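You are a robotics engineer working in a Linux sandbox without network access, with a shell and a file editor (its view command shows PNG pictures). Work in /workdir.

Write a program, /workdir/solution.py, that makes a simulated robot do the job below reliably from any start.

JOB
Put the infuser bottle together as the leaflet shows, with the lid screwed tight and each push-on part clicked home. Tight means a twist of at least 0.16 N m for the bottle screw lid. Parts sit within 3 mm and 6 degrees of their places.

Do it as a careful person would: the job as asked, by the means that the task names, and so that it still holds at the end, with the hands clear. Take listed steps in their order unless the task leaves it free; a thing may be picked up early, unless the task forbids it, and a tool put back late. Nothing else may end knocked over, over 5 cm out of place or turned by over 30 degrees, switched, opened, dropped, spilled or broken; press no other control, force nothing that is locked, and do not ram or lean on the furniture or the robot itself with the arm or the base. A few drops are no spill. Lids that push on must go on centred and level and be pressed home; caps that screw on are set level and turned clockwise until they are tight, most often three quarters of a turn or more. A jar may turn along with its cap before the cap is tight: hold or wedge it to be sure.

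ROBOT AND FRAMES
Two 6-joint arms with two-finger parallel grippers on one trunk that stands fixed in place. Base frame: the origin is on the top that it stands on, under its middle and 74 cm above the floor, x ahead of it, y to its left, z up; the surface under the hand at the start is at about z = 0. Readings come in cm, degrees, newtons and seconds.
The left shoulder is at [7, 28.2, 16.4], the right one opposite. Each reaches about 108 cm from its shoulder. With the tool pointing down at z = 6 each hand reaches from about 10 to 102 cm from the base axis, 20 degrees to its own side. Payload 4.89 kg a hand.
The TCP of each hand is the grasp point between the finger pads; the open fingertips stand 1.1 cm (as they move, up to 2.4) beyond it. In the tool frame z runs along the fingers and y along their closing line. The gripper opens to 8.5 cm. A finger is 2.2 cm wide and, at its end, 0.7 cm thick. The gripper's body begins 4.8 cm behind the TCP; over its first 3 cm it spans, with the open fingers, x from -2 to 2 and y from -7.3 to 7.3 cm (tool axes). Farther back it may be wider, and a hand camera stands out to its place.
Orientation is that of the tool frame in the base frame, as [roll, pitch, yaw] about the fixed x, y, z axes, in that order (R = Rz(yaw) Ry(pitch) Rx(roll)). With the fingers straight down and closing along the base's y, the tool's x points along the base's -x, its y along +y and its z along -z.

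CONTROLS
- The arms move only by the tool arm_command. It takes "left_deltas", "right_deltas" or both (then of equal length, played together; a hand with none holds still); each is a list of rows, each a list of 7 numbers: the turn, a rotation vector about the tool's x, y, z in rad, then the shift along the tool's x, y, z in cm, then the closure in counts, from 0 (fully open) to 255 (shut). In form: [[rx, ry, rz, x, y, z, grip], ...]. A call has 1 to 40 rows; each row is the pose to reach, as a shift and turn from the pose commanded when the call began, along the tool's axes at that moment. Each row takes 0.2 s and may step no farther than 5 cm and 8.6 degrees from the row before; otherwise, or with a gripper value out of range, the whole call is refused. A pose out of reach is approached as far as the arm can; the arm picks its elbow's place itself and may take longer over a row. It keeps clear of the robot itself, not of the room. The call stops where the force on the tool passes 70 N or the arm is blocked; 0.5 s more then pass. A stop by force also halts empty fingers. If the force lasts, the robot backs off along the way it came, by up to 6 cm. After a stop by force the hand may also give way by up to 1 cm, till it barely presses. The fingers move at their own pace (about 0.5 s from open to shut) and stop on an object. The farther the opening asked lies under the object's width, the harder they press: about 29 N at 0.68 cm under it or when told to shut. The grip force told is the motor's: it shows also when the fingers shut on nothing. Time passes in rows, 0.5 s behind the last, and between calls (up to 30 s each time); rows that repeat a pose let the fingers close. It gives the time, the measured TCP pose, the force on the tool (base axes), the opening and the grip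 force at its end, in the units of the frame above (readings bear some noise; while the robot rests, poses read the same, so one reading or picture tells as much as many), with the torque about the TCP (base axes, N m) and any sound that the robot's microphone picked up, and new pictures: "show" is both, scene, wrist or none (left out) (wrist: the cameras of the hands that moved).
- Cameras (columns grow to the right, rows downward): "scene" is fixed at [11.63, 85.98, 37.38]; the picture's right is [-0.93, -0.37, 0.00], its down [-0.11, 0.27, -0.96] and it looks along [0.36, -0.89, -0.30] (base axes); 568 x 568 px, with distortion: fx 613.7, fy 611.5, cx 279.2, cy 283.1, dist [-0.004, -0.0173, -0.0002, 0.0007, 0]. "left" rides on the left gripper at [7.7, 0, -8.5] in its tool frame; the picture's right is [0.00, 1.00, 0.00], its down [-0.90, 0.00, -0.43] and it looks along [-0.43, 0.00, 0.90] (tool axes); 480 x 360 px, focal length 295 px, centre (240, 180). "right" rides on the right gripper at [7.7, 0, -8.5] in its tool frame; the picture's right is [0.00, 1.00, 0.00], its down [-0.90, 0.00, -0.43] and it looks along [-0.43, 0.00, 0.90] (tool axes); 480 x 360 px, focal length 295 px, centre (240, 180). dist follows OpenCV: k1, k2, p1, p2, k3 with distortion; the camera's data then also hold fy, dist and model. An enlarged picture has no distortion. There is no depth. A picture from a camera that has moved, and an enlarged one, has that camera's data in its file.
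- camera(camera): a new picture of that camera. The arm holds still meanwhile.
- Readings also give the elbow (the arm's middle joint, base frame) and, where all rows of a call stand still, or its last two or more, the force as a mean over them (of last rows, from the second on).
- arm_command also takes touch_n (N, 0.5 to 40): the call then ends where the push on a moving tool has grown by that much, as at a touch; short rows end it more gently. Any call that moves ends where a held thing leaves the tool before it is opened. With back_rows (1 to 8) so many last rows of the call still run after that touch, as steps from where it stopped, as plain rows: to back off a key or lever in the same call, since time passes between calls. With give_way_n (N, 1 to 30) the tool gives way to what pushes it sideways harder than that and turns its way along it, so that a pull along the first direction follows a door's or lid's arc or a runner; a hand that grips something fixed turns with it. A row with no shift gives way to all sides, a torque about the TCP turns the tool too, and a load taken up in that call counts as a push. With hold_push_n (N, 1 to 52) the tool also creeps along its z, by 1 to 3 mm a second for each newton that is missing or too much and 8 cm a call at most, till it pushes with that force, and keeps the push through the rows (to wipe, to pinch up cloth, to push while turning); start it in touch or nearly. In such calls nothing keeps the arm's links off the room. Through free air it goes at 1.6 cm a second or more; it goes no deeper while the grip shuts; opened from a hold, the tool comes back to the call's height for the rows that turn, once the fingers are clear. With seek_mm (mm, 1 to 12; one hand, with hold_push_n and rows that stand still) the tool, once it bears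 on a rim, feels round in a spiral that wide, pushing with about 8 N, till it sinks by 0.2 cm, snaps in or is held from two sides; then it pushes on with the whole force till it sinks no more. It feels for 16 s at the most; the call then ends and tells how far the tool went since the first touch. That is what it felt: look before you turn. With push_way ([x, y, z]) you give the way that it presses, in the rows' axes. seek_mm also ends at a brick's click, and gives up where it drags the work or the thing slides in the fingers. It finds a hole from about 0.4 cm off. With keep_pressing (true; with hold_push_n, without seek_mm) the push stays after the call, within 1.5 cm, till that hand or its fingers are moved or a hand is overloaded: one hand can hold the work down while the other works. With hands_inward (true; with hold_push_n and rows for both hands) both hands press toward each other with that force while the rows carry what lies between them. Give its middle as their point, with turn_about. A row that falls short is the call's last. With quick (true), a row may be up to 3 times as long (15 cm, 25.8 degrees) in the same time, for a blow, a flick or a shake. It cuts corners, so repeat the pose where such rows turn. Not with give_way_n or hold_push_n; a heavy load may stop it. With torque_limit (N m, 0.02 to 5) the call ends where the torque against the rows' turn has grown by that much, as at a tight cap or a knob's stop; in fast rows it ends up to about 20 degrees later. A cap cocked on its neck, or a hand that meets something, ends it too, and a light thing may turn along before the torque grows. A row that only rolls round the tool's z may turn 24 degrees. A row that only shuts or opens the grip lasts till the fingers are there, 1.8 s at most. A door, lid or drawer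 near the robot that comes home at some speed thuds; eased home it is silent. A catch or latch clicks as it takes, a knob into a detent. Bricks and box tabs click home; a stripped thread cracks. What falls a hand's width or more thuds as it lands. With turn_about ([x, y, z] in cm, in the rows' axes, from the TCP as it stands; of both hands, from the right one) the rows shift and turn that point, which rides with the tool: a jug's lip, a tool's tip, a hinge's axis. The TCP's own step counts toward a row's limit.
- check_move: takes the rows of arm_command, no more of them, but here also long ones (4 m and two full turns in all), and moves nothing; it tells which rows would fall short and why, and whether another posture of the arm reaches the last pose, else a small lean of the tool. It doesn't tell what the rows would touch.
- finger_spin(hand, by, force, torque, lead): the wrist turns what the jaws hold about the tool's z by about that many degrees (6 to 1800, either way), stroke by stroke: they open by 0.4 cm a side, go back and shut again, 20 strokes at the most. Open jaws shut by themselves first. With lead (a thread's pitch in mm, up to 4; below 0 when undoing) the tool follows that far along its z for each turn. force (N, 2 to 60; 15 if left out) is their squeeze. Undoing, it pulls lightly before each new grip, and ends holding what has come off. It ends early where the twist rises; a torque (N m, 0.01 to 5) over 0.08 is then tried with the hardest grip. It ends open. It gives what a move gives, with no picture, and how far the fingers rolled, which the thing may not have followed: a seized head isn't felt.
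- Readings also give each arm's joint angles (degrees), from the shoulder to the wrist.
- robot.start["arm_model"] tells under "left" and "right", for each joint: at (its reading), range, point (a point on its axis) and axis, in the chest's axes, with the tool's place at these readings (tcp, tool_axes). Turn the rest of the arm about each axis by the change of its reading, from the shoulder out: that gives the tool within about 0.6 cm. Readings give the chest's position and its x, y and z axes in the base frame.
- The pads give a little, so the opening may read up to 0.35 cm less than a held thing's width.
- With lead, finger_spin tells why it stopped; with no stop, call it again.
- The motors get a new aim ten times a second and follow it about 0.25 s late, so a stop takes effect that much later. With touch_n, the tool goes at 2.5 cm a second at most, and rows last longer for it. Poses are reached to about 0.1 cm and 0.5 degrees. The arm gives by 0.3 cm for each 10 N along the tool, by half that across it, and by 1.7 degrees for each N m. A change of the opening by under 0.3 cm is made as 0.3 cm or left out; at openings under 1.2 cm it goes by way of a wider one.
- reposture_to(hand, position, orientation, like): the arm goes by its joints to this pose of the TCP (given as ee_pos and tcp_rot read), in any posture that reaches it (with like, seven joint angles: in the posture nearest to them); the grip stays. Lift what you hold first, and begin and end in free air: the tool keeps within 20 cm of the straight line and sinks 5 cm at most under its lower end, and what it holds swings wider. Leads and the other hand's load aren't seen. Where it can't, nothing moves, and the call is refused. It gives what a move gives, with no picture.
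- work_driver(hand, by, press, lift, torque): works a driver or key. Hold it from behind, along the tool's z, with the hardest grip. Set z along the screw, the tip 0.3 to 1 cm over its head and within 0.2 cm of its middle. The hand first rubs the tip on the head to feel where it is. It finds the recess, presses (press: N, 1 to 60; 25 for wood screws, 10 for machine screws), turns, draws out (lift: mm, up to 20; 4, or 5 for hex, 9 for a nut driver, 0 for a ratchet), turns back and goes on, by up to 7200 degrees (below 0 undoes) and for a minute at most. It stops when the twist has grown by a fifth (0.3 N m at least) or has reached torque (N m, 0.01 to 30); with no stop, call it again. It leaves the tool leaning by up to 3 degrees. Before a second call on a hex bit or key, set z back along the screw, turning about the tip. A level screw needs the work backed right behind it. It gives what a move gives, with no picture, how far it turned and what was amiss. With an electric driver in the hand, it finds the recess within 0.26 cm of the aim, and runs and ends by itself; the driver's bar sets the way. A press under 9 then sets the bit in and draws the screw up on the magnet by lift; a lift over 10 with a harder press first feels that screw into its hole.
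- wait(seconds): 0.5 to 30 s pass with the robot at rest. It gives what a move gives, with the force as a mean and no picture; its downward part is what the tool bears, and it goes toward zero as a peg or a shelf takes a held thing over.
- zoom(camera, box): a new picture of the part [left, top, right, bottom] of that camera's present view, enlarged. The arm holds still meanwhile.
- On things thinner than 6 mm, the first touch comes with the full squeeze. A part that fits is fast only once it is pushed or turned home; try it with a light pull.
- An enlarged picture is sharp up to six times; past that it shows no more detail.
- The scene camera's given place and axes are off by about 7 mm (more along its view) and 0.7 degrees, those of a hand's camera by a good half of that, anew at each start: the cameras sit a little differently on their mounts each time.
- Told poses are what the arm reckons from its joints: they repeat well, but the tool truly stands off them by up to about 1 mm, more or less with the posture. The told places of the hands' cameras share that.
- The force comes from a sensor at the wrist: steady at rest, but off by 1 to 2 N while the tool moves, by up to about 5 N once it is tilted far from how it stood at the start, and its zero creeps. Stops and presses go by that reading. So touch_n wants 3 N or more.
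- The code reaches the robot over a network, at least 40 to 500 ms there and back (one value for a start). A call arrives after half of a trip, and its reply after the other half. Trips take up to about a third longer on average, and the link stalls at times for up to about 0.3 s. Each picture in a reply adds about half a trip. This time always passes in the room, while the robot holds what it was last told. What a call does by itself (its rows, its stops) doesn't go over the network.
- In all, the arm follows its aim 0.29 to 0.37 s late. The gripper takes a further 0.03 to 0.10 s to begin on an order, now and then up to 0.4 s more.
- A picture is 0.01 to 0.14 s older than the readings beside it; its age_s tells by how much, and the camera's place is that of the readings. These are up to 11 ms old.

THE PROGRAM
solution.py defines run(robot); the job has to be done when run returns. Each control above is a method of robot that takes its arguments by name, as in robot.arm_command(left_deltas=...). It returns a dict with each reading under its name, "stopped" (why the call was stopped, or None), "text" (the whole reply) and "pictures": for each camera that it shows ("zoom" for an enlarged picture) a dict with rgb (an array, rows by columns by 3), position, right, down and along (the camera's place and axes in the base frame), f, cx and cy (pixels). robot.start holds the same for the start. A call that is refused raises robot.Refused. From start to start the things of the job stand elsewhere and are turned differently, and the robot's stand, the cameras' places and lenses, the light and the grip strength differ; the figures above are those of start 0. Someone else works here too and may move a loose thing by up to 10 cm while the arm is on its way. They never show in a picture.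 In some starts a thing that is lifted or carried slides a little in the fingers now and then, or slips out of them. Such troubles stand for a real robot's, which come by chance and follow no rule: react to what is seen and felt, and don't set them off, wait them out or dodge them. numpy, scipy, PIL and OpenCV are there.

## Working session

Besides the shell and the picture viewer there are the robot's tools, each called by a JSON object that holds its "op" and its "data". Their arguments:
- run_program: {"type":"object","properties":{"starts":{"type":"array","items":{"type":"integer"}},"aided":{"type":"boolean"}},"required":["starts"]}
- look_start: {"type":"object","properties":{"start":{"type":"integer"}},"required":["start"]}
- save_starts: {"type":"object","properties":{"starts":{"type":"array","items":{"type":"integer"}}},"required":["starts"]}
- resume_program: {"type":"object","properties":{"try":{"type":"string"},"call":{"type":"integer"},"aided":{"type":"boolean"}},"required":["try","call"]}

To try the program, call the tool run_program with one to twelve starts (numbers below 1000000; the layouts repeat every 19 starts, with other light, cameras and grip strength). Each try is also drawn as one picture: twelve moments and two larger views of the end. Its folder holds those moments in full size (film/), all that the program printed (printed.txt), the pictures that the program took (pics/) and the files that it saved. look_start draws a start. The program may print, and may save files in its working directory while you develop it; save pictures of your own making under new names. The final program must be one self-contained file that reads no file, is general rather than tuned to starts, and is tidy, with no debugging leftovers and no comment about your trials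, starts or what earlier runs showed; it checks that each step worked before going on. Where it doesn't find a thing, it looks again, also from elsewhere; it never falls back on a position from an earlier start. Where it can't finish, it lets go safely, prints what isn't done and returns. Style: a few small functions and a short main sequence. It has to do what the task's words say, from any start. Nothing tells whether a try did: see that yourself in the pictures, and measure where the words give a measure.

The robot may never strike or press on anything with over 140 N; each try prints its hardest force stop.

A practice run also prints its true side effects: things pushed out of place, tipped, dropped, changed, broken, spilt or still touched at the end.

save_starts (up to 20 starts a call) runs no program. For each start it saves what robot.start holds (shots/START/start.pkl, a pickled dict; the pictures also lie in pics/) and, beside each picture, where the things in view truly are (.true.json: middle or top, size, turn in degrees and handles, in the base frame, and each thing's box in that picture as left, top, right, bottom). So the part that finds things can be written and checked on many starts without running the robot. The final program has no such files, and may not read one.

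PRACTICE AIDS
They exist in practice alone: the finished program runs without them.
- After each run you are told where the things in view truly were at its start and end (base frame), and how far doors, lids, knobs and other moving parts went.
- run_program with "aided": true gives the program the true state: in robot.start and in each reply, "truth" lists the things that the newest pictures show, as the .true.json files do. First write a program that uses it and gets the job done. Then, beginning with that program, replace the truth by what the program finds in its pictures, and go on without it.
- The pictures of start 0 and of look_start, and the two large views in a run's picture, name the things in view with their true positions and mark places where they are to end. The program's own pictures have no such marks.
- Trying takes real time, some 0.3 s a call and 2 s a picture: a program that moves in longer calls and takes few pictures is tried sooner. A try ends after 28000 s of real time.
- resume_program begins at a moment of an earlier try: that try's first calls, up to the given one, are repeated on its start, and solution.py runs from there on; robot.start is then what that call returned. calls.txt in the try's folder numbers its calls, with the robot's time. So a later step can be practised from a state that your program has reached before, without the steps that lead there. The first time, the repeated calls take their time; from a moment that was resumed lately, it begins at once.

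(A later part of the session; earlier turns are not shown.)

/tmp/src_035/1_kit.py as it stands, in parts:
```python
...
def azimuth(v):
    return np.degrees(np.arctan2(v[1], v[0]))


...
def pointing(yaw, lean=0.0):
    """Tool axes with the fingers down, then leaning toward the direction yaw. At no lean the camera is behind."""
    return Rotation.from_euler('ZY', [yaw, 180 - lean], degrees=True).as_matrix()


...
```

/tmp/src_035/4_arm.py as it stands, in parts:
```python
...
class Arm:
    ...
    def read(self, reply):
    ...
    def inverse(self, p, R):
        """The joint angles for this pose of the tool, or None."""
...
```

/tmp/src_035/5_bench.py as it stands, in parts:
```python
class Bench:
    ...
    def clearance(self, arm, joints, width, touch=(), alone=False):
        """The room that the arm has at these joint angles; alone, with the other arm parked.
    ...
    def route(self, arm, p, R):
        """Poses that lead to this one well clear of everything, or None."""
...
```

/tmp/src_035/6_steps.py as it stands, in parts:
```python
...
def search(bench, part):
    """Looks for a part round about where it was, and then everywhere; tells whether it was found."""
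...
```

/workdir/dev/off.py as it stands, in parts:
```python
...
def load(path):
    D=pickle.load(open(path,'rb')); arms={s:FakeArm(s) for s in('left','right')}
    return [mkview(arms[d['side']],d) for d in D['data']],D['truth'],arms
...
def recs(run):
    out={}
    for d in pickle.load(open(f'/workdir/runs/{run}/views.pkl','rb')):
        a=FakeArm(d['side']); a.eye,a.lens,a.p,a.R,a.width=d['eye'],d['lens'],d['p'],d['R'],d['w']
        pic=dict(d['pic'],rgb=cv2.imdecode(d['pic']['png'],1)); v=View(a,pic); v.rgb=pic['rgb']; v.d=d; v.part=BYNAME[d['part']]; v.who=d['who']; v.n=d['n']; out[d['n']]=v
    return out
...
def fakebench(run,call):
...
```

```bash
cd /workdir; F='check:\|grip.: 8.5\|cand\|fit approach'; n=$(grep -n "DROP lid" runs/035_start54/log.txt | cut -d: -f1); echo == 54; tail -n +$((n-14)) runs/035_start54/log.txt | head -50 | cut -c1-220;  n=$(grep -n "DROP lid" runs/035_start51/log.txt | cut -d: -f1); echo == 51; tail -n +$((n-12)) runs/035_start51/log.txt | grep -v "$F" | head -50 | cut -c1-220
```

```text
== 54
[717 1017s]   fit approach lid [135] score 0.37 moved [0.01 0.01 0.01] [ 44.46 -32.82   3.15] tilt 0.9 err [ 0.06 -0.02 -0.15] true tilt 0
[717 1017s]   fit approach lid [134, 135] score 0.59 moved [-0.   -0.01 -0.01] [ 44.46 -32.83   3.14] tilt 0.9 err [ 0.06 -0.03 -0.16] true tilt 0
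[717 1017s]   fit approach lid [134, 135] score 0.56 moved [-0.03  0.02  0.02] [ 44.43 -32.81   3.16] tilt 0.0 err [ 0.03 -0.01 -0.14] true tilt 0
[717 1017s]  > pick lid right
[721 1023s]     r {'touch_n': 4} p [ 44.41 -32.81   5.15] tip 3.43 w 6.79 F [1.3, -0.4, 0.7] Mz 0.03 j6 -21.2  
[725 1028s]     r {'grip': 4.57, 'gf': 28.5} p [ 44.4  -32.81   5.29] tip 3.28 w 5.6 F [0.8, -0.5, 0.5] Mz 0.05 j6 -21.7  
[730 1034s]  > hold_bottle left
[733 1043s]     l {'touch_n': 4} p [ 33.58 -11.17  10.48] tip 9.35 w 8.5 F [-0.7, 0.4, 0.9] Mz -0.04 j6 17.0  
[734 1045s]     l {'grip': 6.5, 'gf': 0.1} p [ 33.58 -11.17  10.47] tip 8.67 w 6.51 F [-0.7, 0.5, 1.0] Mz -0.04 j6 17.0  
[735 1046s]     l {'grip': 5.8, 'gf': 0.1} p [ 33.57 -11.17  10.47] tip 8.51 w 5.81 F [-0.4, 0.7, 0.9] Mz -0.04 j6 17.0  
[736 1048s]     l {'grip': 5.3, 'gf': 0.1} p [ 33.57 -11.17  10.47] tip 8.40 w 5.32 F [-0.6, 0.6, 0.9] Mz -0.03 j6 17.0  
[737 1049s]     l {'grip': 4.0, 'gf': 31.7} p [ 33.58 -11.16  10.47] tip 8.37 w 5.14 F [-0.5, 0.7, 1.1] Mz -0.04 j6 17.1  
[737 1049s]  > carry_over lid right
[739 1052s]     r {} p [ 41.89 -30.1   29.15] tip 27.43 w 6.79 F [1.2, -0.4, 0.3] Mz 0.01 j6 -62.1  thud
[739 1052s]   DROP lid at [ 41.89 -30.1   29.15] row 8 of 31
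[739 1052s]  ! carry_over the lid slipped out of the fingers
[739 1052s] ! mount the lid slipped out of the fingers
[739 1052s] > recover lid
[740 1054s]    l {'grip': 5.0, 'gf': 2.9} p [ 33.57 -11.17  10.46] tip 8.36 w 5.14 F [-0.3, 0.3, 1.2] Mz -0.08 j6 16.9  
[741 1055s]    l {'grip': 5.6, 'gf': 0.0} p [ 33.57 -11.17  10.46] tip 8.46 w 5.63 F [-0.6, 0.4, 0.9] Mz -0.06 j6 16.9  
[742 1057s]    l {'grip': 8.5, 'gf': 0.1} p [ 33.57 -11.17  10.46] tip 9.33 w 8.5 F [-0.6, 0.5, 1.0] Mz -0.05 j6 16.9  
[748 1064s]    l {'grip': 8.5, 'gf': 0.0} p [39.14 -5.51 11.34] tip 10.21 w 8.5 F [-0.8, 0.1, 0.7] Mz -0.07 j6 12.0  
[763 1080s]    r {'grip': 8.5, 'gf': 0.0} p [ 44.09 -42.04  30.05] tip 28.91 w 8.47 F [1.1, -0.4, 0.2] Mz -0.01 j6 -20.6  
[777 1090s]  > search lid
[783 1117s]    cand lid score 0.77 lik 0.88 [ 42.71 -32.66   3.18] tilt 0.1 err [ 0.01 -0.06 -0.12] true tilt 0
[783 1117s]    cand lid score 0.55 lik 0.88 [ 42.72 -32.66   3.13] tilt 179.9 err [ 0.02 -0.06 -0.17] true tilt 0 az -52 true yaw -37.0
[783 1117s]    cand lid score 0.34 lik 0.81 [ 42.84 -32.76   3.34] tilt 93.0 err [ 0.14 -0.16  0.04] true tilt 0 az 153 true yaw -37.0
[783 1117s]    cand lid score 0.34 lik 0.79 [ 42.8  -32.58   3.37] tilt 84.7 err [0.1  0.02 0.07] true tilt 0 az -3 true yaw -37.0
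[783 1117s]    cand lid score 0.32 lik 0.81 [ 42.61 -32.62   3.35] tilt 90.7 err [-0.09 -0.02  0.05] true tilt 0 az -28 true yaw -37.0
[783 1117s]    cand lid score 0.31 lik 0.81 [ 42.73 -32.64   3.31] tilt 87.4 err [ 0.03 -0.04  0.01] true tilt 0 az 178 true yaw -37.0
[783 1117s]   = identify lid [ 42.71 -32.66   3.18] tilt 0.1 err [ 0.01 -0.06 -0.12] true tilt 0 -> True
[783 1117s]  > approach lid
[783 1117s]   ! plan_grasp the right arm has no clear way back
[783 1117s]  ! approach the right arm has no clear way back
[783 1117s] ! mount the right arm has no clear way back
[783 1117s] > recover lid
[783 1117s] ! recover the right arm has no clear way back
[783 1117s] > recover lid
[783 1117s] ! recover the right arm has no clear way back
[783 1117s] > recover lid
[783 1117s] ! recover the right arm has no clear way back
[783 1117s] > recover lid
[783 1117s] ! recover the right arm has no clear way back
[783 1117s] > recover lid
[783 1117s] ! recover the right arm has no clear way back
[783 1117s] > recover lid
[783 1117s] ! recover the right arm has no clear way back
[783 1117s] > recover lid
[783 1117s] ! recover the right arm has no clear way back
[783 1117s] > recover lid
== 51
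[691 1034s]  > pick lid right
[694 1040s]     r {'touch_n': 4} p [ 43.64 -22.86   5.24] tip 3.52 w 6.8 F [-0.5, -0.2, 0.4] Mz 0.0 j6 -7.1  
[698 1045s]     r {'grip': 4.57, 'gf': 26.1} p [ 43.72 -22.83   5.27] tip 3.26 w 5.6 F [-0.8, -0.1, 3.2] Mz -0.02 j6 -6.9  
[702 1050s]  > hold_bottle left
[705 1060s]     l {'touch_n': 4} p [28.53 -5.96 10.41] tip 9.27 w 8.48 F [-0.3, 1.5, 1.3] Mz 0.16 j6 14.5  
[706 1062s]     l {'grip': 6.5, 'gf': 0.1} p [28.53 -5.96 10.4 ] tip 8.60 w 6.48 F [-0.2, 1.0, 1.7] Mz 0.11 j6 14.5  
[707 1063s]     l {'grip': 5.8, 'gf': 0.0} p [28.53 -5.96 10.4 ] tip 8.42 w 5.76 F [-0.1, 1.6, 1.4] Mz 0.15 j6 14.5  
[708 1065s]     l {'grip': 5.3, 'gf': 0.0} p [28.53 -5.96 10.4 ] tip 8.32 w 5.27 F [-0.3, 1.2, 1.4] Mz 0.14 j6 14.5  
[709 1066s]     l {'grip': 4.0, 'gf': 28.8} p [28.54 -5.96 10.41] tip 8.32 w 5.17 F [-0.4, 1.5, 1.6] Mz 0.19 j6 14.6  
[709 1066s]  > carry_over lid right
[711 1074s]     r {} p [ 27.28 -10.07  27.64] tip 25.92 w 6.8 F [-0.3, -0.6, 0.2] Mz 0.0 j6 -135.1  thud, thud
[711 1074s]   DROP lid at [ 27.28 -10.07  27.64] row 27 of 34
[711 1074s]  ! carry_over the lid slipped out of the fingers
[711 1074s] ! mount the lid slipped out of the fingers
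[711 1074s] > recover lid
[712 1075s]    l {'grip': 5.0, 'gf': 3.0} p [28.53 -5.96 10.4 ] tip 8.31 w 5.17 F [0.1, 1.3, 1.5] Mz 0.12 j6 14.4  
[713 1077s]    l {'grip': 5.6, 'gf': 0.0} p [28.53 -5.96 10.4 ] tip 8.40 w 5.63 F [0.0, 1.5, 1.3] Mz 0.12 j6 14.4  
[749 1119s]  = seen lid [ 31.11 -14.41   3.37] tilt 1.8 err [-0.09  0.49 -0.43] true tilt 166 true [31.2, -14.9, 3.8]
[749 1119s]  > search lid
[755 1152s]   = identify lid [ 31.26 -14.96   2.97] tilt 2.3 err [ 0.06 -0.06 -0.83] true tilt 166 -> True
[761 1168s]   = identify lid [ 31.13 -14.99   3.19] tilt 1.1 err [-0.07 -0.09 -0.61] true tilt 166 -> True
[761 1168s]  > approach lid
[763 1168s]   = plan_grasp lid [ 31.13 -14.99   3.19] tilt 1.1 err [-0.07 -0.09 -0.61] true tilt 166 -> ('right', (60, 0, np.float64(2.345)), 'w 5.55')
[769 1175s]  > pick lid right
[770 1177s]     r {} p [ 31.43 -14.94  10.54] tip 8.93 w 7.16 F [0.5, -0.9, -0.7] Mz 0.0 j6 -39.5 stopped in row 2 (right hand): the force on the tool passed  
[770 1177s]  ! pick the right arm was held up: stopped in row 2 (right hand): the force on the tool passed its limit at 75 N (the readings are from after the stop); the commanded pose is now the measured one
[770 1177s] ! mount the right arm was held up: stopped in row 2 (right hand): the force on the tool passed its limit at 75 N (the readings are from after the stop); the commanded pose is now the measured one
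[770 1177s] > recover lid
[802 1207s]  = seen lid [ 31.1  -14.38   3.33] tilt 2.6 err [-0.1   0.52 -0.47] true tilt 166 true [31.2, -14.9, 3.8]
[802 1207s]  > search lid
[808 1238s]   = identify lid [ 31.34 -14.94   2.99] tilt 0.9 err [ 0.14 -0.04 -0.81] true tilt 166 -> True
[814 1254s]   = identify lid [ 31.25 -14.86   2.93] tilt 3.0 err [ 0.05  0.04 -0.87] true tilt 166 -> True
[814 1254s]  > approach lid
[816 1254s]   = plan_grasp lid [ 31.25 -14.86   2.93] tilt 3.0 err [ 0.05  0.04 -0.87] true tilt 166 -> ('right', (60, 0, np.float64(2.345)), 'w 5.55')
[822 1260s]  > pick lid right
[825 1266s]     r {'touch_n': 4} p [ 30.98 -14.48   5.77] tip 4.03 w 6.71 F [-1.2, 0.1, 0.1] Mz 0.04 j6 -24.1  
[829 1271s]     r {'grip': 4.57, 'gf': 25.0} p [ 30.97 -14.47   5.7 ] tip 3.69 w 5.6 F [-1.4, 0.8, 0.4] Mz 0.03 j6 -24.8  
[834 1279s]  > hold_bottle left
[837 1289s]     l {'touch_n': 4} p [28.56 -6.06 10.48] tip 9.35 w 8.51 F [-0.1, 1.1, 1.4] Mz 0.1 j6 14.8  
[838 1290s]     l {'grip': 6.5, 'gf': 0.0} p [28.56 -6.06 10.47] tip 8.68 w 6.52 F [-0.2, 1.2, 1.4] Mz 0.14 j6 14.8  
[839 1292s]     l {'grip': 5.8, 'gf': 0.0} p [28.56 -6.06 10.47] tip 8.51 w 5.83 F [-0.2, 1.3, 1.0] Mz 0.14 j6 14.8  
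[840 1294s]     l {'grip': 5.3, 'gf': 0.1} p [28.56 -6.06 10.47] tip 8.41 w 5.33 F [-0.5, 1.5, 1.3] Mz 0.2 j6 14.8  
[841 1295s]     l {'grip': 4.0, 'gf': 0.0} p [28.56 -6.06 10.47] tip 8.20 w 4.03 F [-0.3, 1.4, 1.2] Mz 0.17 j6 14.8  
[841 1295s]  ! hold_bottle the bottle could not be held
[841 1295s] ! mount the bottle could not be held
[841 1295s] > recover lid
[842 1297s]    l {'grip': 5.0, 'gf': 0.1} p [28.56 -6.06 10.46] tip 8.34 w 5.04 F [-0.4, 1.6, 1.4] Mz 0.2 j6 14.8  
[843 1298s]    l {'grip': 5.6, 'gf': 0.0} p [28.56 -6.05 10.46] tip 8.46 w 5.63 F [-0.3, 1.1, 1.4] Mz 0.13 j6 14.8  
[847 1304s]  > put_down lid right
[850 1307s]    fit check_load lid [160] score 0.46 moved [ 0.03  0.01 -0.  ] [ 39.66 -38.5    4.85] tilt 0.3 err [-0.04 -0.   -0.05] true tilt 179
```

```bash
cd /workdir; cat > tmp/t3.py <<'E'
exec(open('/workdir/dev/off.py').read())
V=recs('035_start54'); n=max(V); 
for k in (n-1,n): v=V[k]; print(k,v.d['side'],v.p,azimuth(-v.R[:,0]),v.who)
import os
c=max(int(f[6:-4]) for f in os.listdir('/workdir/runs/035_start54') if f.startswith('state'))
b=fakebench('035_start54',c); L,A=b.arms
A.p,A.R=v.p,v.R; A.joints=A.inverse(v.p,v.R); print(A.joints, A.limits.T, b.top.centre,b.top.leaflet, b.caution)
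print(b.clearance(A,A.joints,8.5))
print(b.route(A,A.home,pointing(0)) is not None)
last=A.inverse(A.home,pointing(0)); print(last,b.clearance(A,last,8.5))
E
python tmp/t3.py; grep -n "^\[77[7-9]\|^\[78[0-3]" runs/035_start54/log.txt | head -5 | cut -c1-200; sed -n 775,790p runs/035_start54/calls.txt
```

```text
144 right [ 34.73 -30.28  34.52] -15.100000000000009 sightings
145 right [ 50.74 -35.06  34.44] 164.70000000000002 sightings
None [[-170.  -95.   10.  -66.   10. -175.]
 [ 170.  112.  160.  273.  170.  175.]] [ 37.5 -11. ] -12.5 0.5
-inf
False
[-20.62 -18.58 112.23  93.64  90.   -20.62] 2.91
441:[777 1090s]  > search lid
442:[783 1117s]    cand lid score 0.77 lik 0.88 [ 42.71 -32.66   3.18] tilt 0.1 err [ 0.01 -0.06 -0.12] true tilt 0
443:[783 1117s]    cand lid score 0.55 lik 0.88 [ 42.72 -32.66   3.13] tilt 179.9 err [ 0.02 -0.06 -0.17] true tilt 0 az -52 true yaw -37.0
444:[783 1117s]    cand lid score 0.34 lik 0.81 [ 42.84 -32.76   3.34] tilt 93.0 err [ 0.14 -0.16  0.04] true tilt 0 az 153 true yaw -37.0
445:[783 1117s]    cand lid score 0.34 lik 0.79 [ 42.8  -32.58   3.37] tilt 84.7 err [0.1  0.02 0.07] true tilt 0 az -3 true yaw -37.0
775 1088.0 s zoom
776 1088.2 s check_move
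777 1090.1 s arm_command
778 1108.0 s check_move
779 1110.1 s arm_command
780 1110.2 s zoom
781 1110.4 s check_move
782 1117.4 s arm_command
783 1117.5 s zoom
```

```bash
cd /workdir; F='check:\|grip.: 8.5\|cand\|fit approach'; echo == 44;  grep -n "! \|DROP\|RESULT" runs/035_start44/log.txt | grep -v "! mount" | cut -c1-160 | head -30; n=$(grep -n "held up: None" runs/035_start44/log.txt | head -1| cut -d: -f1); tail -n +$((n-10)) runs/035_start44/log.txt | head -12 | cut -c1-220; echo == 39;  n=$(grep -n "does not go in" runs/035_start39/log.txt | head -1| cut -d: -f1); tail -n +$((n-28)) runs/035_start39/log.txt | grep -v "$F"| head -26 | cut -c1-200
```

```text
== 44
41:[121 207s]  WILL DROP ['spout', 'carry loop', 'seal ring', 'lid', 'ice stick']
96:[216 313s]  ! pick the right arm was held up: None
133:[293 441s]   DROP carry loop at [33.21 14.02 20.59] row 4 of 9
134:[293 441s]  ! carry_over the carry loop slipped out of the fingers
176:[387 586s] RESULT ok carry loop 194 calls
215:[452 662s]   DROP ice stick at [37.19  4.5  28.52] row 5 of 10
216:[452 662s]  ! carry_over the ice stick slipped out of the fingers
256:[537 798s] RESULT ok ice stick 106 calls
344:[679 983s]   DROP seal ring at [31.53  9.28 25.43] row 8 of 11
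345:[679 983s]  ! carry_over the seal ring slipped out of the fingers
374:[735 1070s]  ! pick the fingers missed the seal ring
405:[794 1168s]  ! pick the fingers missed the seal ring
436:[853 1264s]  ! pick the fingers missed the seal ring
465:[912 1356s]  ! pick the fingers missed the seal ring
496:[970 1456s]  ! pick the fingers missed the seal ring
522:[1029 1558s]  ! pick the fingers missed the seal ring
541:[1073 1639s] RESULT FAIL seal ring 413 calls the seal ring could not be fitted
560:[1103 1690s]   DROP lid at [27.32 -0.54 27.9 ] row 28 of 34
561:[1103 1690s]  ! carry_over the lid slipped out of the fingers
615:[1218 1862s]  ! carry_over the lid has turned in the fingers
692:[1357 2100s] RESULT ok lid 284 calls
704:[1380 2130s]   DROP spout at [33.76  0.9  27.49] row 10 of 12
705:[1380 2130s]  ! carry_over the spout slipped out of the fingers
[202 292s]    check: row 15, 16 (row 15: the arm would meet t ... (row 15: the arm would meet the other arm; short by 1.5 cm and 1.0 degrees; no clear posture reaches the last 
[204 292s]   = plan_grasp carry loop [24.01 33.67  2.06] tilt 0.3 err [ 0.01 -0.03  0.16] true tilt 0 yaw -89.5 true -90.0 -> ('right', (165, -4, 0.45), 'w 5.60')
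[207 302s]   fit approach carry loop [39] score 0.53 moved [ 0.01  0.06 -0.12] [24.02 33.73  1.94] tilt 0.5 err [0.02 0.03 0.04] true tilt 0 yaw -89.5 true -90.0
[207 302s]   fit approach carry loop [39] score 0.53 moved [ 0.01  0.06 -0.13] [24.02 33.73  1.93] tilt 0.4 err [0.02 0.03 0.03] true tilt 0 yaw -89.5 true -90.0
[207 302s]   fit approach carry loop [39] score 0.53 moved [-0.  0. -0.] [24.02 33.73  1.94] tilt 0.5 err [0.02 0.03 0.04] true tilt 0 yaw -89.5 true -90.0
[207 302s]   fit approach carry loop [39] score 0.54 moved [ 0.  0. -0.] [24.02 33.73  1.94] tilt 0.5 err [0.02 0.03 0.04] true tilt 0 yaw -89.5 true -90.0
[207 302s]   fit approach carry loop [39] score 0.53 moved [ 0.    0.   -0.01] [24.02 33.73  1.93] tilt 0.0 err [0.02 0.03 0.03] true tilt 0 yaw -89.5 true -90.0
[207 302s]  > pick carry loop right
[209 305s]     r {'touch_n': 4} p [24.1  33.88  3.67] tip 1.94 w 6.76 F [0.5, 0.3, 0.5] Mz 0.03 j6 -8.7  
[213 310s]     r {'grip': 4.6, 'gf': 27.5} p [24.07 33.85  3.77] tip 1.74 w 5.52 F [0.5, 0.4, 0.2] Mz 0.01 j6 -8.7  
[216 313s]  ! pick the right arm was held up: None
[216 313s] ! mount the right arm was held up: None
== 39
[114 212s]  > pick body left
[117 218s]     l {'touch_n': 4} p [32.51 29.12 16.54] tip 14.55 w 5.69 F [0.4, -0.3, -0.2] Mz 0.02 j6 -0.7  
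[119 221s]     l {'grip': 3.43, 'gf': 31.1} p [32.5  29.08 16.57] tip 14.36 w 4.45 F [0.6, -1.1, 1.5] Mz 0.0 j6 -1.2  
[120 222s]  WILL DROP ['stopper', 'lid', 'sleeve', 'strainer', 'cap']
[120 222s]  > carry_over body left
[129 232s]   fit locate_bottle boot [27, 28, 29] score 0.53 moved [-0.02  0.02 -0.05] [23.46 -0.89  2.03] tilt 0.0 err [-0.04  0.11 -0.07] true tilt 0
[129 232s]   fit locate_bottle boot [27, 28, 29] score 0.53 moved [-0.02  0.02 -0.05] [23.46 -0.89  2.03] tilt 0.0 err [-0.04  0.11 -0.07] true tilt 0
[129 232s]   fit locate_bottle boot [27, 28, 29] score 0.54 moved [-0.   -0.   -0.02] [23.46 -0.89  2.01] tilt 0.0 err [-0.04  0.11 -0.09] true tilt 0
[130 232s]    fit check_load body [30] score 0.19 moved [-0.04  0.05 -0.02] [23.43 -0.89 13.03] tilt 0.6 err [0.03 0.11 0.53] true tilt 1
[130 232s]    fit check_load body [30] score 0.27 moved [ 0.39 -0.42 -0.38] [23.85 -1.36 12.67] tilt 6.7 err [ 0.45 -0.36  0.17] true tilt 1
[130 232s]   = check_load body [23.85 -1.36 12.67] tilt 6.7 err [ 0.45 -0.36  0.17] true tilt 1 -> 
[131 235s]  > lower body left
[133 239s]     l {'touch_n': 4} p [23.81 -1.21 19.31] tip 17.10 w 4.45 F [0.3, -0.5, 1.2] Mz 0.03 j6 5.8 stopped in row 9 (left hand): the force on the tool changed  
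[139 248s]     l {'touch_n': 4} p [23.9  -1.14 19.32] tip 17.11 w 4.45 F [0.4, -0.9, 1.4] Mz 0.01 j6 5.6 stopped in row 9 (left hand): the force on the tool changed  
[144 256s]     l {'touch_n': 4} p [23.77 -1.16 19.3 ] tip 17.09 w 4.45 F [-0.2, -0.6, 1.1] Mz 0.04 j6 5.7 stopped in row 9 (left hand): the force on the tool changed  
[150 265s]     l {'touch_n': 4} p [23.65 -1.28 19.33] tip 17.12 w 4.45 F [0.6, -0.2, 0.6] Mz -0.01 j6 6.0 stopped in row 8 (left hand): the force on the tool changed  
[156 274s]     l {'touch_n': 4} p [23.76 -1.3  19.29] tip 17.08 w 4.45 F [0.2, -0.4, 0.5] Mz 0.02 j6 5.9 stopped in row 9 (left hand): the force on the tool changed  
[163 285s]     l {'touch_n': 4} p [24.   -1.16 19.31] tip 17.10 w 4.45 F [0.1, -0.6, 0.9] Mz 0.03 j6 5.6 stopped in row 9 (left hand): the force on the tool changed  
[168 292s]     l {'touch_n': 4} p [23.77 -0.97 19.33] tip 17.12 w 4.45 F [0.2, -0.4, 1.2] Mz 0.0 j6 5.6 stopped in row 9 (left hand): the force on the tool changed  
[174 302s]     l {'touch_n': 4} p [23.61 -1.11 19.33] tip 17.12 w 4.45 F [0.0, -0.6, 0.8] Mz 0.02 j6 5.9 stopped in row 9 (left hand): the force on the tool changed  
[180 311s]     l {'touch_n': 4} p [23.72 -1.29 19.31] tip 17.10 w 4.45 F [0.5, -0.2, 0.9] Mz 0.02 j6 5.9 stopped in row 10 (left hand): the force on the tool changed 
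[187 321s]     l {'touch_n': 4} p [23.83 -1.38 19.29] tip 17.08 w 4.45 F [0.2, -0.8, 0.9] Mz 0.0 j6 5.8 stopped in row 10 (left hand): the force on the tool changed 
[192 329s]     l {'touch_n': 4} p [23.89 -1.34 19.28] tip 17.07 w 4.45 F [0.6, -0.4, 1.1] Mz 0.02 j6 5.8 stopped in row 9 (left hand): the force on the tool changed  
[198 337s]  ! lower the body does not go in
[198 337s] ! mount the body does not go in
[198 337s] > recover body
```

```bash
cd /workdir; cat > tmp/t4.py <<'E'
import glob,re,numpy as np
from collections import defaultdict
S=defaultdict(list)
for f in sorted(glob.glob('runs/03[45]*/log.txt')):
    L=open(f).read().splitlines()
    for i,l in enumerate(L):
        if '= check_load' in l and 'fit check_load' in L[i-2]:
            g=lambda l:(re.search(r'score (\S+)',l) or [0,'0'])[1]
            vec=lambda l,k:np.array(re.search(k+r' \[([^\]]*)\]',l)[1].split(),float)
            name=re.search(r'check_load (.*?) \[',l)[1]
            try: e=vec(l,'err'); m1=vec(L[i-2],'moved'); e1=vec(L[i-2],'err'); m2=vec(L[i-1],'moved'); e2=vec(L[i-1],'err')
            except TypeError: continue
            prior=e1-m1; S[name].append((float(g(L[i-2])),float(g(L[i-1]))))
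            adopted=np.linalg.norm(e-prior)>0.05
            if adopted or np.hypot(*prior[:2])>0.22 or abs(prior[2])>0.3:
                tl=lambda l:re.findall(r'tilt (\S+)',l)
                print(f[5:16],l.split(']')[0][1:5],name,'s',g(L[i-2]),g(L[i-1]),'prior',prior.round(2),'final',e,'tilt',tl(l),'ADOPT' if adopted else '')
for k,v in S.items(): v=np.array(v); print(k,len(v),np.percentile(v[:,0],[0,10,50]).round(2))
E
python tmp/t4.py
```

```text
034_start10 99 1 body s 0.37 0.39 prior [ 0.09 -0.11  0.27] final [-0.02 -0.01  0.02] tilt ['0.8', '1'] ADOPT
034_start18 152  body s 0.42 0.40 prior [ 0.07  0.11 -0.34] final [ 0.07  0.11 -0.34] tilt ['90.3', '89'] 
034_start22 511  lid s 0.21 0.54 prior [-0.04 -0.03  0.59] final [-0.04 -0.04 -0.05] tilt ['0.8', '1'] ADOPT
034_start6/ 372  stopper s 0.26 0.27 prior [-6.77 40.34 19.81] final [-6.77 40.34 19.81] tilt ['0.3', '115'] 
035_start39 98 1 body s 0.20 0.39 prior [-0.01 -0.01 -0.01] final [-0.1  -0.42 -0.17] tilt ['0.5', '1'] ADOPT
035_start39 130  body s 0.19 0.27 prior [0.07 0.06 0.55] final [ 0.45 -0.36  0.17] tilt ['6.7', '1'] ADOPT
035_start39 201  body s 0.24 0.27 prior [-0.62 -0.21  0.06] final [-0.62 -0.21  0.05] tilt ['0.1', '7'] 
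035_start39 1016 lid s 0.16 0.28 prior [ 0.08 -0.57  0.22] final [ 0.11 -0.61 -0.5 ] tilt ['93.0', '89'] ADOPT
035_start40 465  ice stick s 0.55 0.58 prior [-0.01  0.    0.24] final [-0.03  0.    0.03] tilt ['0.5', '0'] ADOPT
035_start40 1023 spout s 0.40 0.51 prior [ 0.11  0.03 -0.03] final [ 0.25 -0.14 -0.06] tilt ['6.6', '9'] ADOPT
035_start41 282  carry loop s 0.35 0.46 prior [-0.12  0.1   0.  ] final [ 0.02 -0.04  0.1 ] tilt ['1.8', '2'] ADOPT
035_start42 258  body s 0.19 0.26 prior [-0.07 -0.06  0.24] final [-0.09  0.35 -0.52] tilt ['4.6', '0'] ADOPT
035_start43 134  body s 0.26 0.42 prior [-0.08  0.12  0.83] final [-0.03  0.02  0.01] tilt ['0.2', '0'] ADOPT
035_start43 373  carry loop s 0.34 0.45 prior [-0.09  0.14 -0.07] final [ 0.01 -0.01  0.08] tilt ['2.4', '2'] ADOPT
035_start44 368  carry loop s 0.45 0.51 prior [ 0.2   0.13 -0.03] final [ 0.2   0.13 -0.04] tilt ['0.3', '0'] 
035_start44 652  strainer s 0.37 0.45 prior [-0.03  0.04  0.03] final [ 0.02  0.11 -0.  ] tilt ['4.6', '0'] ADOPT
035_start44 1218 lid s 0.18 0.37 prior [-0.05  0.26 -0.18] final [ 0.03  0.02 -0.02] tilt ['8.5', '9'] ADOPT
035_start45 97 2 body s 0.23 0.24 prior [ 0.04  0.12 -0.46] final [ 0.04  0.12 -0.46] tilt ['0.4', '4'] 
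035_start45 134  body s 0.37 0.34 prior [ 0.18 -0.17 -0.56] final [ 0.01 -0.05 -0.56] tilt ['1.8', '0'] ADOPT
035_start48 252  carry loop s 0.21 0.27 prior [-0.07  0.01  0.07] final [-0.02 -0.15  0.38] tilt ['0.9', '3'] ADOPT
035_start51 272  basket s 0.35 0.42 prior [-0.08 -0.02  0.06] final [ 0.   -0.16 -0.12] tilt ['2.0', '0'] ADOPT
035_start56 289  carry loop s 0.12 0.42 prior [-0.22  0.14 -0.15] final [ 0.04 -0.07  0.16] tilt ['0.6', '4'] ADOPT
035_start56 734  strainer s 0.34 0.46 prior [ 0.12 -0.08  0.08] final [ 0.26  0.02 -0.15] tilt ['1.6', '1'] ADOPT
body 45 [0.19 0.23 0.37]
sleeve 22 [0.49 0.51 0.55]
carry loop 25 [0.12 0.32 0.45]
basket 28 [0.35 0.46 0.52]
ice stick 21 [0.44 0.48 0.55]
stopper 23 [0.26 0.46 0.63]
strainer 27 [0.32 0.34 0.43]
seal ring 17 [0.25 0.34 0.46]
lid 32 [0.16 0.35 0.44]
spout 35 [0.4  0.52 0.6 ]
cap 15 [0.61 0.64 0.72]
```

```bash
cd /workdir; cat > tmp/t1.py <<'E'
import pickle,sys,glob
for f in sorted(glob.glob('/workdir/runs/03[45]*/views.pkl')):
    R=sorted(pickle.load(open(f,'rb')),key=lambda d:d['n'])
    last=None; prev=None
    for d in R:
        t=d['truth'].get('carry loop')
        if not t or t['centre'][2]<13 or t['centre'][2]>15 or not t: prev=d; continue
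        if last is None or abs(t['yaw']-last)>1.5:
            print(f[14:25],d['n'],d['who'],d['part'],d['side'],d['p'].round(1),t['yaw'],'| prev',prev['n'],prev['who'],prev['part'],prev['side'],prev['p'].round(1)) if last is not None or abs(t['yaw']+90)>1.5 else 0
            last=t['yaw']
        prev=d
E
python tmp/t1.py
```

```text
034_start1/ 94 recognise spout left [ 9.6  8.  10.7] -92.0 | prev 93 check_load lid right [23.6 -0.8 25.2]
034_start22 89 approach spout right [ 19.  -26.4  10.1] -91.0 | prev 88 check_load lid right [ 23.6 -10.7  25.2]
034_start28 104 approach cap right [ 28.8 -10.   10.2] -92.0 | prev 103 check_load spout left [23.5  3.8 25.5]
034_start35 84 approach spout right [ 24.2 -18.    9.4] -93.0 | prev 83 check_load lid right [ 33.6 -11.   25.2]
035_start39 187 sightings lid right [ 33.6 -20.   15.8] -91.0 | prev 186 check_load lid right [ 34.5 -19.5   5.2]
035_start40 59 is_seated carry loop left [26.6 -1.2 23.8] -92.0 | prev 58 check_load carry loop left [23.5  4.  20.8]
035_start40 129 approach strainer right [27.6 -3.9  7.8] -134.0 | prev 128 approach strainer right [33.9 -3.2  9.8]
035_start41 59 is_seated carry loop left [ 27.7 -15.2  23.8] -87.0 | prev 58 check_load carry loop left [ 23.5 -11.   20.6]
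035_start41 115 approach strainer right [ 28.3 -18.    7.6] -127.0 | prev 114 approach strainer right [ 34.6 -17.6   9.6]
035_start42 165 sightings spout left [39.  33.  33.1] -92.0 | prev 164 approach lid right [ 43.  -13.   10.7]
035_start42 190 approach spout right [ 30.  -26.8  10.7] -94.0 | prev 189 check_load lid right [28.7  3.7 25.3]
035_start44 74 is_seated carry loop right [32.4  8.6 23.7] -88.0 | prev 73 check_load carry loop right [28.5  3.8 20.6]
035_start44 170 sightings spout left [38.9 33.  33. ] -86.0 | prev 169 approach seal ring right [28.5 -4.1  7.2]
035_start48 180 approach spout right [ 21.8 -16.4  10.7] -92.0 | prev 179 check_load lid left [28.7 -6.  25.2]
035_start48 192 sightings spout right [ 21.9 -11.5  13.2] -97.0 | prev 191 sightings spout right [ 26.6 -17.8  32.6]
035_start48 193 sightings spout right [ 21.6 -11.6  11.8] -159.0 | prev 192 sightings spout right [ 21.9 -11.5  13.2]
035_start51 132 sightings spout left [39.  32.9 33.1] -93.0 | prev 131 approach lid right [ 43.7 -22.8  10.7]
035_start51 145 approach lid right [ 31.2 -14.8  11.4] -99.0 | prev 144 approach lid right [ 37.4 -16.1  12.6]
035_start51 146 sightings spout left [39. 33. 33.] -102.0 | prev 145 approach lid right [ 31.2 -14.8  11.4]
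035_start51 159 approach lid right [ 31.2 -14.5  10.2] -132.0 | prev 158 approach lid right [ 37.4 -15.6  12.4]
035_start51 160 check_load lid right [ 39.6 -38.5   6.8] -151.0 | prev 159 approach lid right [ 31.2 -14.5  10.2]
035_start54 74 is_seated carry loop right [37.5 -6.5 23.9] -88.0 | prev 73 check_load carry loop right [ 33.5 -11.2  20.7]
035_start56 59 is_seated carry loop left [ 27.9 -10.4  23.7] -88.0 | prev 58 check_load carry loop left [23.8 -6.2 20.6]
```

```bash
cd /workdir; grep -H STICK runs/03[0-5]*/log.txt | cut -c6-120; for s in 41 44; do n=$(grep -n "STICK" runs/035_start$s/log.txt | head -1| cut -d: -f1); tail -n +$((n-19)) runs/035_start$s/log.txt | head -19 | grep -v "check:"| cut -c1-200; done; cat dev/x_rel.py
```

```text
034_start1/log.txt:[361 565s] STICK off 0.14 true [0. 0.]
034_start10/log.txt:[304 379s] STICK off 0.13 true [0. 0.]
034_start22/log.txt:[343 569s] STICK off 0.25 true [0.1 0. ]
034_start28/log.txt:[346 476s] STICK off 0.13 true [0. 0.]
034_start32/log.txt:[338 464s] STICK off 0.19 true [0.1 0.1]
034_start34/log.txt:[333 436s] STICK off 0.06 true [0. 0.]
034_start35/log.txt:[284 467s] STICK off 0.19 true [-0.1 -0.1]
034_start36/log.txt:[429 696s] STICK off 0.07 true [-0.1  0. ]
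034_start6/log.txt:[340 470s] STICK off 0.09 true [0.  0.1]
035_start39/log.txt:[643 1102s] STICK off 0.15 true [0. 0.]
035_start40/log.txt:[484 717s] STICK off 0.20 true [0.1 0. ]
035_start41/log.txt:[458 695s] STICK off 0.35 true [-0.1 -0.4]
035_start42/log.txt:[565 1051s] STICK off 0.08 true [ 0.  -0.1]
035_start43/log.txt:[490 841s] STICK off 0.09 true [0.1 0. ]
035_start44/log.txt:[537 798s] STICK off 0.29 true [ 0.1 -0.1]
035_start45/log.txt:[581 1086s] STICK off 0.10 true [ 0.  -0.1]
035_start48/log.txt:[574 841s] STICK off 0.07 true [-0.1  0. ]
035_start51/log.txt:[402 587s] STICK off 0.16 true [0.1 0. ]
035_start54/log.txt:[565 844s] STICK off 0.10 true [0. 0.]
035_start56/log.txt:[498 840s] STICK off 0.19 true [0. 0.]
[418 644s]  > pick ice stick right
[422 650s]     r {'touch_n': 4} p [ 35.4  -10.86  10.49] tip 8.15 w 3.45 F [0.4, -0.4, -0.7] Mz 0.02 j6 -1.3  
[426 655s]     r {'grip': 2.5, 'gf': 0.1} p [ 35.32 -10.78  10.58] tip 8.17 w 2.52 F [0.6, -0.2, -1.4] Mz 0.01 j6 -1.7  
[427 656s]     r {'grip': 1.73, 'gf': 24.4} p [ 35.33 -10.78  10.58] tip 8.15 w 2.2 F [0.5, -0.2, -1.0] Mz 0.0 j6 -1.7  
[429 659s]  > carry_over ice stick right
[438 664s]   fit locate_bottle basket [86, 87, 88] score 0.50 moved [-0.09 -0.09  0.04] [ 23.44 -11.01  12.69] tilt 0.0 err [-0.16 -0.01 -0.01] true tilt 0
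[438 664s]   fit locate_bottle basket [86, 87, 88] score 0.50 moved [-0.09 -0.09  0.04] [ 23.44 -11.01  12.69] tilt 0.0 err [-0.16 -0.01 -0.01] true tilt 0
[438 664s]   fit locate_bottle basket [86, 87, 88] score 0.51 moved [-0.    0.    0.03] [ 23.44 -11.01  12.72] tilt 0.0 err [-0.16 -0.01  0.02] true tilt 0
[439 664s]    fit check_load ice stick [89] score 0.58 moved [-0.01  0.03  0.05] [ 23.5 -10.9  23.6] tilt 0.1 err [-0.1  0.   0. ] true tilt 0
[439 664s]    fit check_load ice stick [89] score 0.59 moved [0.01 0.05 0.  ] [ 23.52 -10.88  23.55] tilt 0.3 err [-0.08  0.02 -0.05] true tilt 0
[439 664s]   = check_load ice stick [ 23.52 -10.93  23.55] tilt 0.1 err [-0.08 -0.03 -0.05] true tilt 0 -> 
[441 668s]  > lower ice stick right
[443 678s]     r {'touch_n': 4} p [ 23.39 -10.98  22.24] tip 19.81 w 2.2 F [0.1, -0.2, -0.3] Mz 0.03 j6 -6.8  
[444 682s]     r {'touch_n': 4} p [ 23.36 -11.05  19.99] tip 17.56 w 2.2 F [0.8, -0.5, -0.3] Mz 0.01 j6 -6.9  
[446 684s]    r {'grip': 2.37, 'gf': 0.0} p [ 23.36 -11.06  19.99] tip 17.57 w 2.35 F [0.8, -0.5, -0.2] Mz 0.02 j6 -6.9  
[455 691s]   fit is_seated ice stick [90, 91] score 0.60 moved [-0.04 -0.35 -0.02] [ 23.4  -11.36  12.02] tilt 2.4 err [ 0.    0.14 -0.08] true tilt 0
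[455 691s]   fit is_seated ice stick [90, 91] score 0.60 moved [ 0.02 -0.2  -0.09] [ 23.47 -11.21  11.95] tilt 4.5 err [ 0.07  0.29 -0.15] true tilt 0
[455 691s]  = is_seated ice stick [ 23.4  -11.36  12.02] tilt 2.4 err [ 0.    0.14 -0.08] true tilt 0 -> True
[458 695s] = mount ice stick [ 23.4  -11.36  12.02] tilt 2.4 err [ 0.    0.14 -0.08] true tilt 0 -> True
[502 755s]  > pick ice stick left
[506 760s]     l {'touch_n': 4} p [41.51 11.61 10.48] tip 8.14 w 3.4 F [0.1, -0.2, 0.2] Mz -0.01 j6 -6.4  
[509 764s]     l {'grip': 2.5, 'gf': 0.0} p [41.53 11.59 10.49] tip 8.08 w 2.52 F [0.3, -0.4, 0.2] Mz -0.01 j6 -6.4  
[510 765s]     l {'grip': 1.73, 'gf': 12.1} p [41.53 11.59 10.49] tip 8.06 w 2.16 F [0.1, 0.0, 0.1] Mz 0.0 j6 -6.4  
[513 769s]  > carry_over ice stick left
[522 775s]   fit locate_bottle basket [101, 102, 103] score 0.47 moved [ 0.01 -0.02  0.02] [28.54  3.78 12.67] tilt 0.0 err [ 0.04 -0.02 -0.03] true tilt 0
[522 775s]   fit locate_bottle basket [101, 102, 103] score 0.47 moved [ 0.01 -0.03  0.02] [28.54  3.78 12.67] tilt 0.0 err [ 0.04 -0.02 -0.03] true tilt 0
[522 775s]   fit locate_bottle basket [101, 102, 103] score 0.47 moved [ 0.   -0.    0.01] [28.54  3.78 12.69] tilt 0.0 err [ 0.04 -0.02 -0.01] true tilt 0
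[523 775s]    fit check_load ice stick [104] score 0.53 moved [-0.   -0.01  0.05] [28.52  3.8  23.64] tilt 0.3 err [ 0.02 -0.1  -0.06] true tilt 0
[523 775s]    fit check_load ice stick [104] score 0.53 moved [-0.   -0.01  0.04] [28.52  3.8  23.64] tilt 0.3 err [ 0.02 -0.1  -0.06] true tilt 0
[523 775s]   = check_load ice stick [28.52  3.81 23.6 ] tilt 0.2 err [ 0.02 -0.09 -0.1 ] true tilt 0 -> 
[524 777s]  > lower ice stick left
[526 787s]     l {'touch_n': 4} p [28.53  3.79 22.26] tip 19.83 w 2.16 F [1.0, -0.2, 0.4] Mz 0.0 j6 -3.7  
[527 790s]     l {'touch_n': 4} p [28.54  3.77 20.04] tip 17.61 w 2.16 F [0.7, 0.2, 0.5] Mz 0.0 j6 -3.7  
[529 793s]    l {'grip': 2.37, 'gf': 0.0} p [28.48  3.83 20.05] tip 17.63 w 2.4 F [1.2, 0.4, 0.8] Mz -0.01 j6 -3.7  
[536 797s]   fit is_seated ice stick [105, 106] score 0.48 moved [ 0.19 -0.21 -0.09] [28.73  3.56 11.95] tilt 2.5 err [ 0.13 -0.14 -0.15] true tilt 0
[536 797s]   fit is_seated ice stick [105, 106] score 0.48 moved [ 0.2  -0.22 -0.09] [28.73  3.56 11.95] tilt 2.6 err [ 0.13 -0.14 -0.15] true tilt 0
[536 797s]  = is_seated ice stick [28.73  3.56 11.95] tilt 2.5 err [ 0.13 -0.14 -0.15] true tilt 0 -> True
[537 798s] = mount ice stick [28.73  3.56 11.95] tilt 2.5 err [ 0.13 -0.14 -0.15] true tilt 0 -> True

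def _run0(robot):
    bench = Bench(robot); take_stock(bench)
    arm = bench.arms[0]; arm.opening = 1.75
    _say('axis', arm.R[:, 2], arm.p)
    VARIANT
    arm.view()
    _say('RESULT', _T['ice stick']['centre'], _T['basket']['centre'])
    print(_T['ice stick']['centre'], _T['basket']['centre'])
```

```bash
cd /workdir; F='check:\|grip.: 8.5\|cand'; grep -v "$F" runs/035_start44/log.txt | awk -F'[][ ]' '$2>=705 && $2<=796' | cut -c1-200 | grep -v "fit approach"; echo == 48;  grep -v "$F" runs/035_start48/log.txt | awk -F'[][ ]' '$2>=205 && $2<=262' | cut -c1-200 | grep -v "fit approach"
```

```text
[711 1012s]  = seen seal ring [28.91 -2.49  1.34] tilt 1.0 err [0.01 0.01 0.14] true tilt 180 true [28.9, -2.5, 1.2]
[711 1012s]  > search seal ring
[717 1046s]   = identify seal ring [28.93 -2.47  1.3 ] tilt 0.2 err [0.03 0.03 0.1 ] true tilt 180 -> True
[723 1054s]   = identify seal ring [28.89 -2.49  1.21] tilt 0.9 err [-0.01  0.01  0.01] true tilt 180 -> True
[723 1054s]  > approach seal ring
[725 1054s]   = plan_grasp seal ring [28.89 -2.49  1.21] tilt 0.9 err [-0.01  0.01  0.01] true tilt 180 -> ('right', (75, 25, np.float64(0.235)), 'w 4.44')
[731 1064s]  > pick seal ring right
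[733 1068s]     r {'touch_n': 4} p [28.82 -2.87  4.42] tip 2.39 w 5.52 F [1.5, -0.7, 3.5] Mz 0.13 j6 -38.8 stopped in row 5 (right hand): the force on the tool changed 
[735 1070s]  ! pick the fingers missed the seal ring
[735 1070s] ! mount the fingers missed the seal ring
[735 1070s] > recover seal ring
[767 1099s]  = seen seal ring [28.92 -2.52  1.37] tilt 1.0 err [ 0.02 -0.02  0.17] true tilt 180 true [28.9, -2.5, 1.2]
[767 1099s]  > search seal ring
[773 1133s]   = identify seal ring [28.93 -2.47  1.3 ] tilt 0.1 err [0.03 0.03 0.1 ] true tilt 180 -> True
[779 1148s]   = identify seal ring [28.95 -2.48  1.13] tilt 0.3 err [ 0.05  0.02 -0.07] true tilt 180 -> True
[779 1148s]  > approach seal ring
[781 1148s]   = plan_grasp seal ring [28.95 -2.48  1.13] tilt 0.3 err [ 0.05  0.02 -0.07] true tilt 180 -> ('right', (75, 25, np.float64(0.235)), 'w 4.44')
[787 1159s]  > pick seal ring right
[791 1165s]     r {'touch_n': 4} p [28.8  -2.86  4.46] tip 2.43 w 5.52 F [1.1, -0.1, 3.4] Mz 0.08 j6 -39.2 stopped in row 5 (right hand): the force on the tool changed 
[794 1168s]  ! pick the fingers missed the seal ring
[794 1168s] ! mount the fingers missed the seal ring
[794 1168s] > recover seal ring
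== 48
[211 273s]   handle -84.0 true -84.0
[211 273s]  = seen carry loop [26.55 19.7   1.94] tilt 1.7 err [ 0.01 -0.09  0.44] true tilt 8 yaw -84.0 true -84.0 true [26.7, 18.3, 1.6]
[211 273s]  > search carry loop
[217 315s]    handle -87.0 true -84.0
[217 315s]   = identify carry loop [26.6  19.78  2.02] tilt 1.2 err [ 0.06 -0.01  0.52] true tilt 8 yaw -87.0 true -84.0 -> True
[223 332s]    handle -84.5 true -84.0
[223 332s]   = identify carry loop [26.55 19.8   1.73] tilt 4.0 err [0.01 0.   0.23] true tilt 8 yaw -84.5 true -84.0 -> True
[223 332s]  > approach carry loop
[227 338s]   = plan_grasp carry loop [26.55 19.8   1.73] tilt 4.0 err [0.01 0.   0.23] true tilt 8 yaw -84.5 true -84.0 -> ('right', (180, 0, 0.45), 'w 5.60')
[233 346s]  > pick carry loop right
[237 352s]     r {'touch_n': 4} p [26.79 19.62  3.31] tip 1.59 w 6.78 F [0.1, 0.2, -0.3] Mz 0.01 j6 -38.9  
[241 357s]     r {'grip': 4.6, 'gf': 36.7} p [26.91 19.59  3.32] tip 1.31 w 5.6 F [0.3, 0.4, 0.5] Mz 0.02 j6 -38.7  
[242 358s]  > carry_over carry loop right
[251 364s]   fit locate_bottle body [50, 51, 52] score 0.32 moved [ 0.08 -0.04  0.02] [28.6  -6.04  8.82] tilt 0.0 err [ 0.1  -0.04  0.02] true tilt 0
[251 364s]   fit locate_bottle body [50, 51, 52] score 0.33 moved [ 0.08 -0.04  0.02] [28.6  -6.04  8.82] tilt 0.0 err [ 0.1  -0.04  0.02] true tilt 0
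[251 364s]   fit locate_bottle body [50, 51, 52] score 0.33 moved [ 0.   -0.    0.01] [28.6  -6.04  8.82] tilt 0.0 err [ 0.1  -0.04  0.02] true tilt 0
[252 364s]    fit check_load carry loop [53] score 0.21 moved [ 0.02 -0.    0.02] [28.55 -5.99 18.89] tilt 0.5 err [-0.05  0.01  0.09] true tilt 3 yaw -84.5 true -90.0
[252 364s]    fit check_load carry loop [53] score 0.27 moved [ 0.05 -0.16  0.3 ] [28.58 -6.15 19.18] tilt 0.9 err [-0.02 -0.15  0.38] true tilt 3 yaw -84.5 true -90.0
[252 364s]   = check_load carry loop [28.58 -6.15 19.18] tilt 0.9 err [-0.02 -0.15  0.38] true tilt 3 yaw -84.5 true -90.0 -> 
[252 364s]   handle -88.5 true -90.0
[255 368s]  > lower carry loop right
[257 374s]     r {'touch_n': 4} p [28.6  -6.   16.16] tip 14.15 w 5.6 F [-0.2, 0.2, 0.6] Mz 0.02 j6 -49.2 stopped in row 21 (right hand): the force on the tool change 
[262 381s]     r {'touch_n': 4} p [28.66 -5.97 16.19] tip 14.18 w 5.6 F [-0.6, 0.2, 0.9] Mz -0.01 j6 -49.2 stopped in row 9 (right hand): the force on the tool changed 
```

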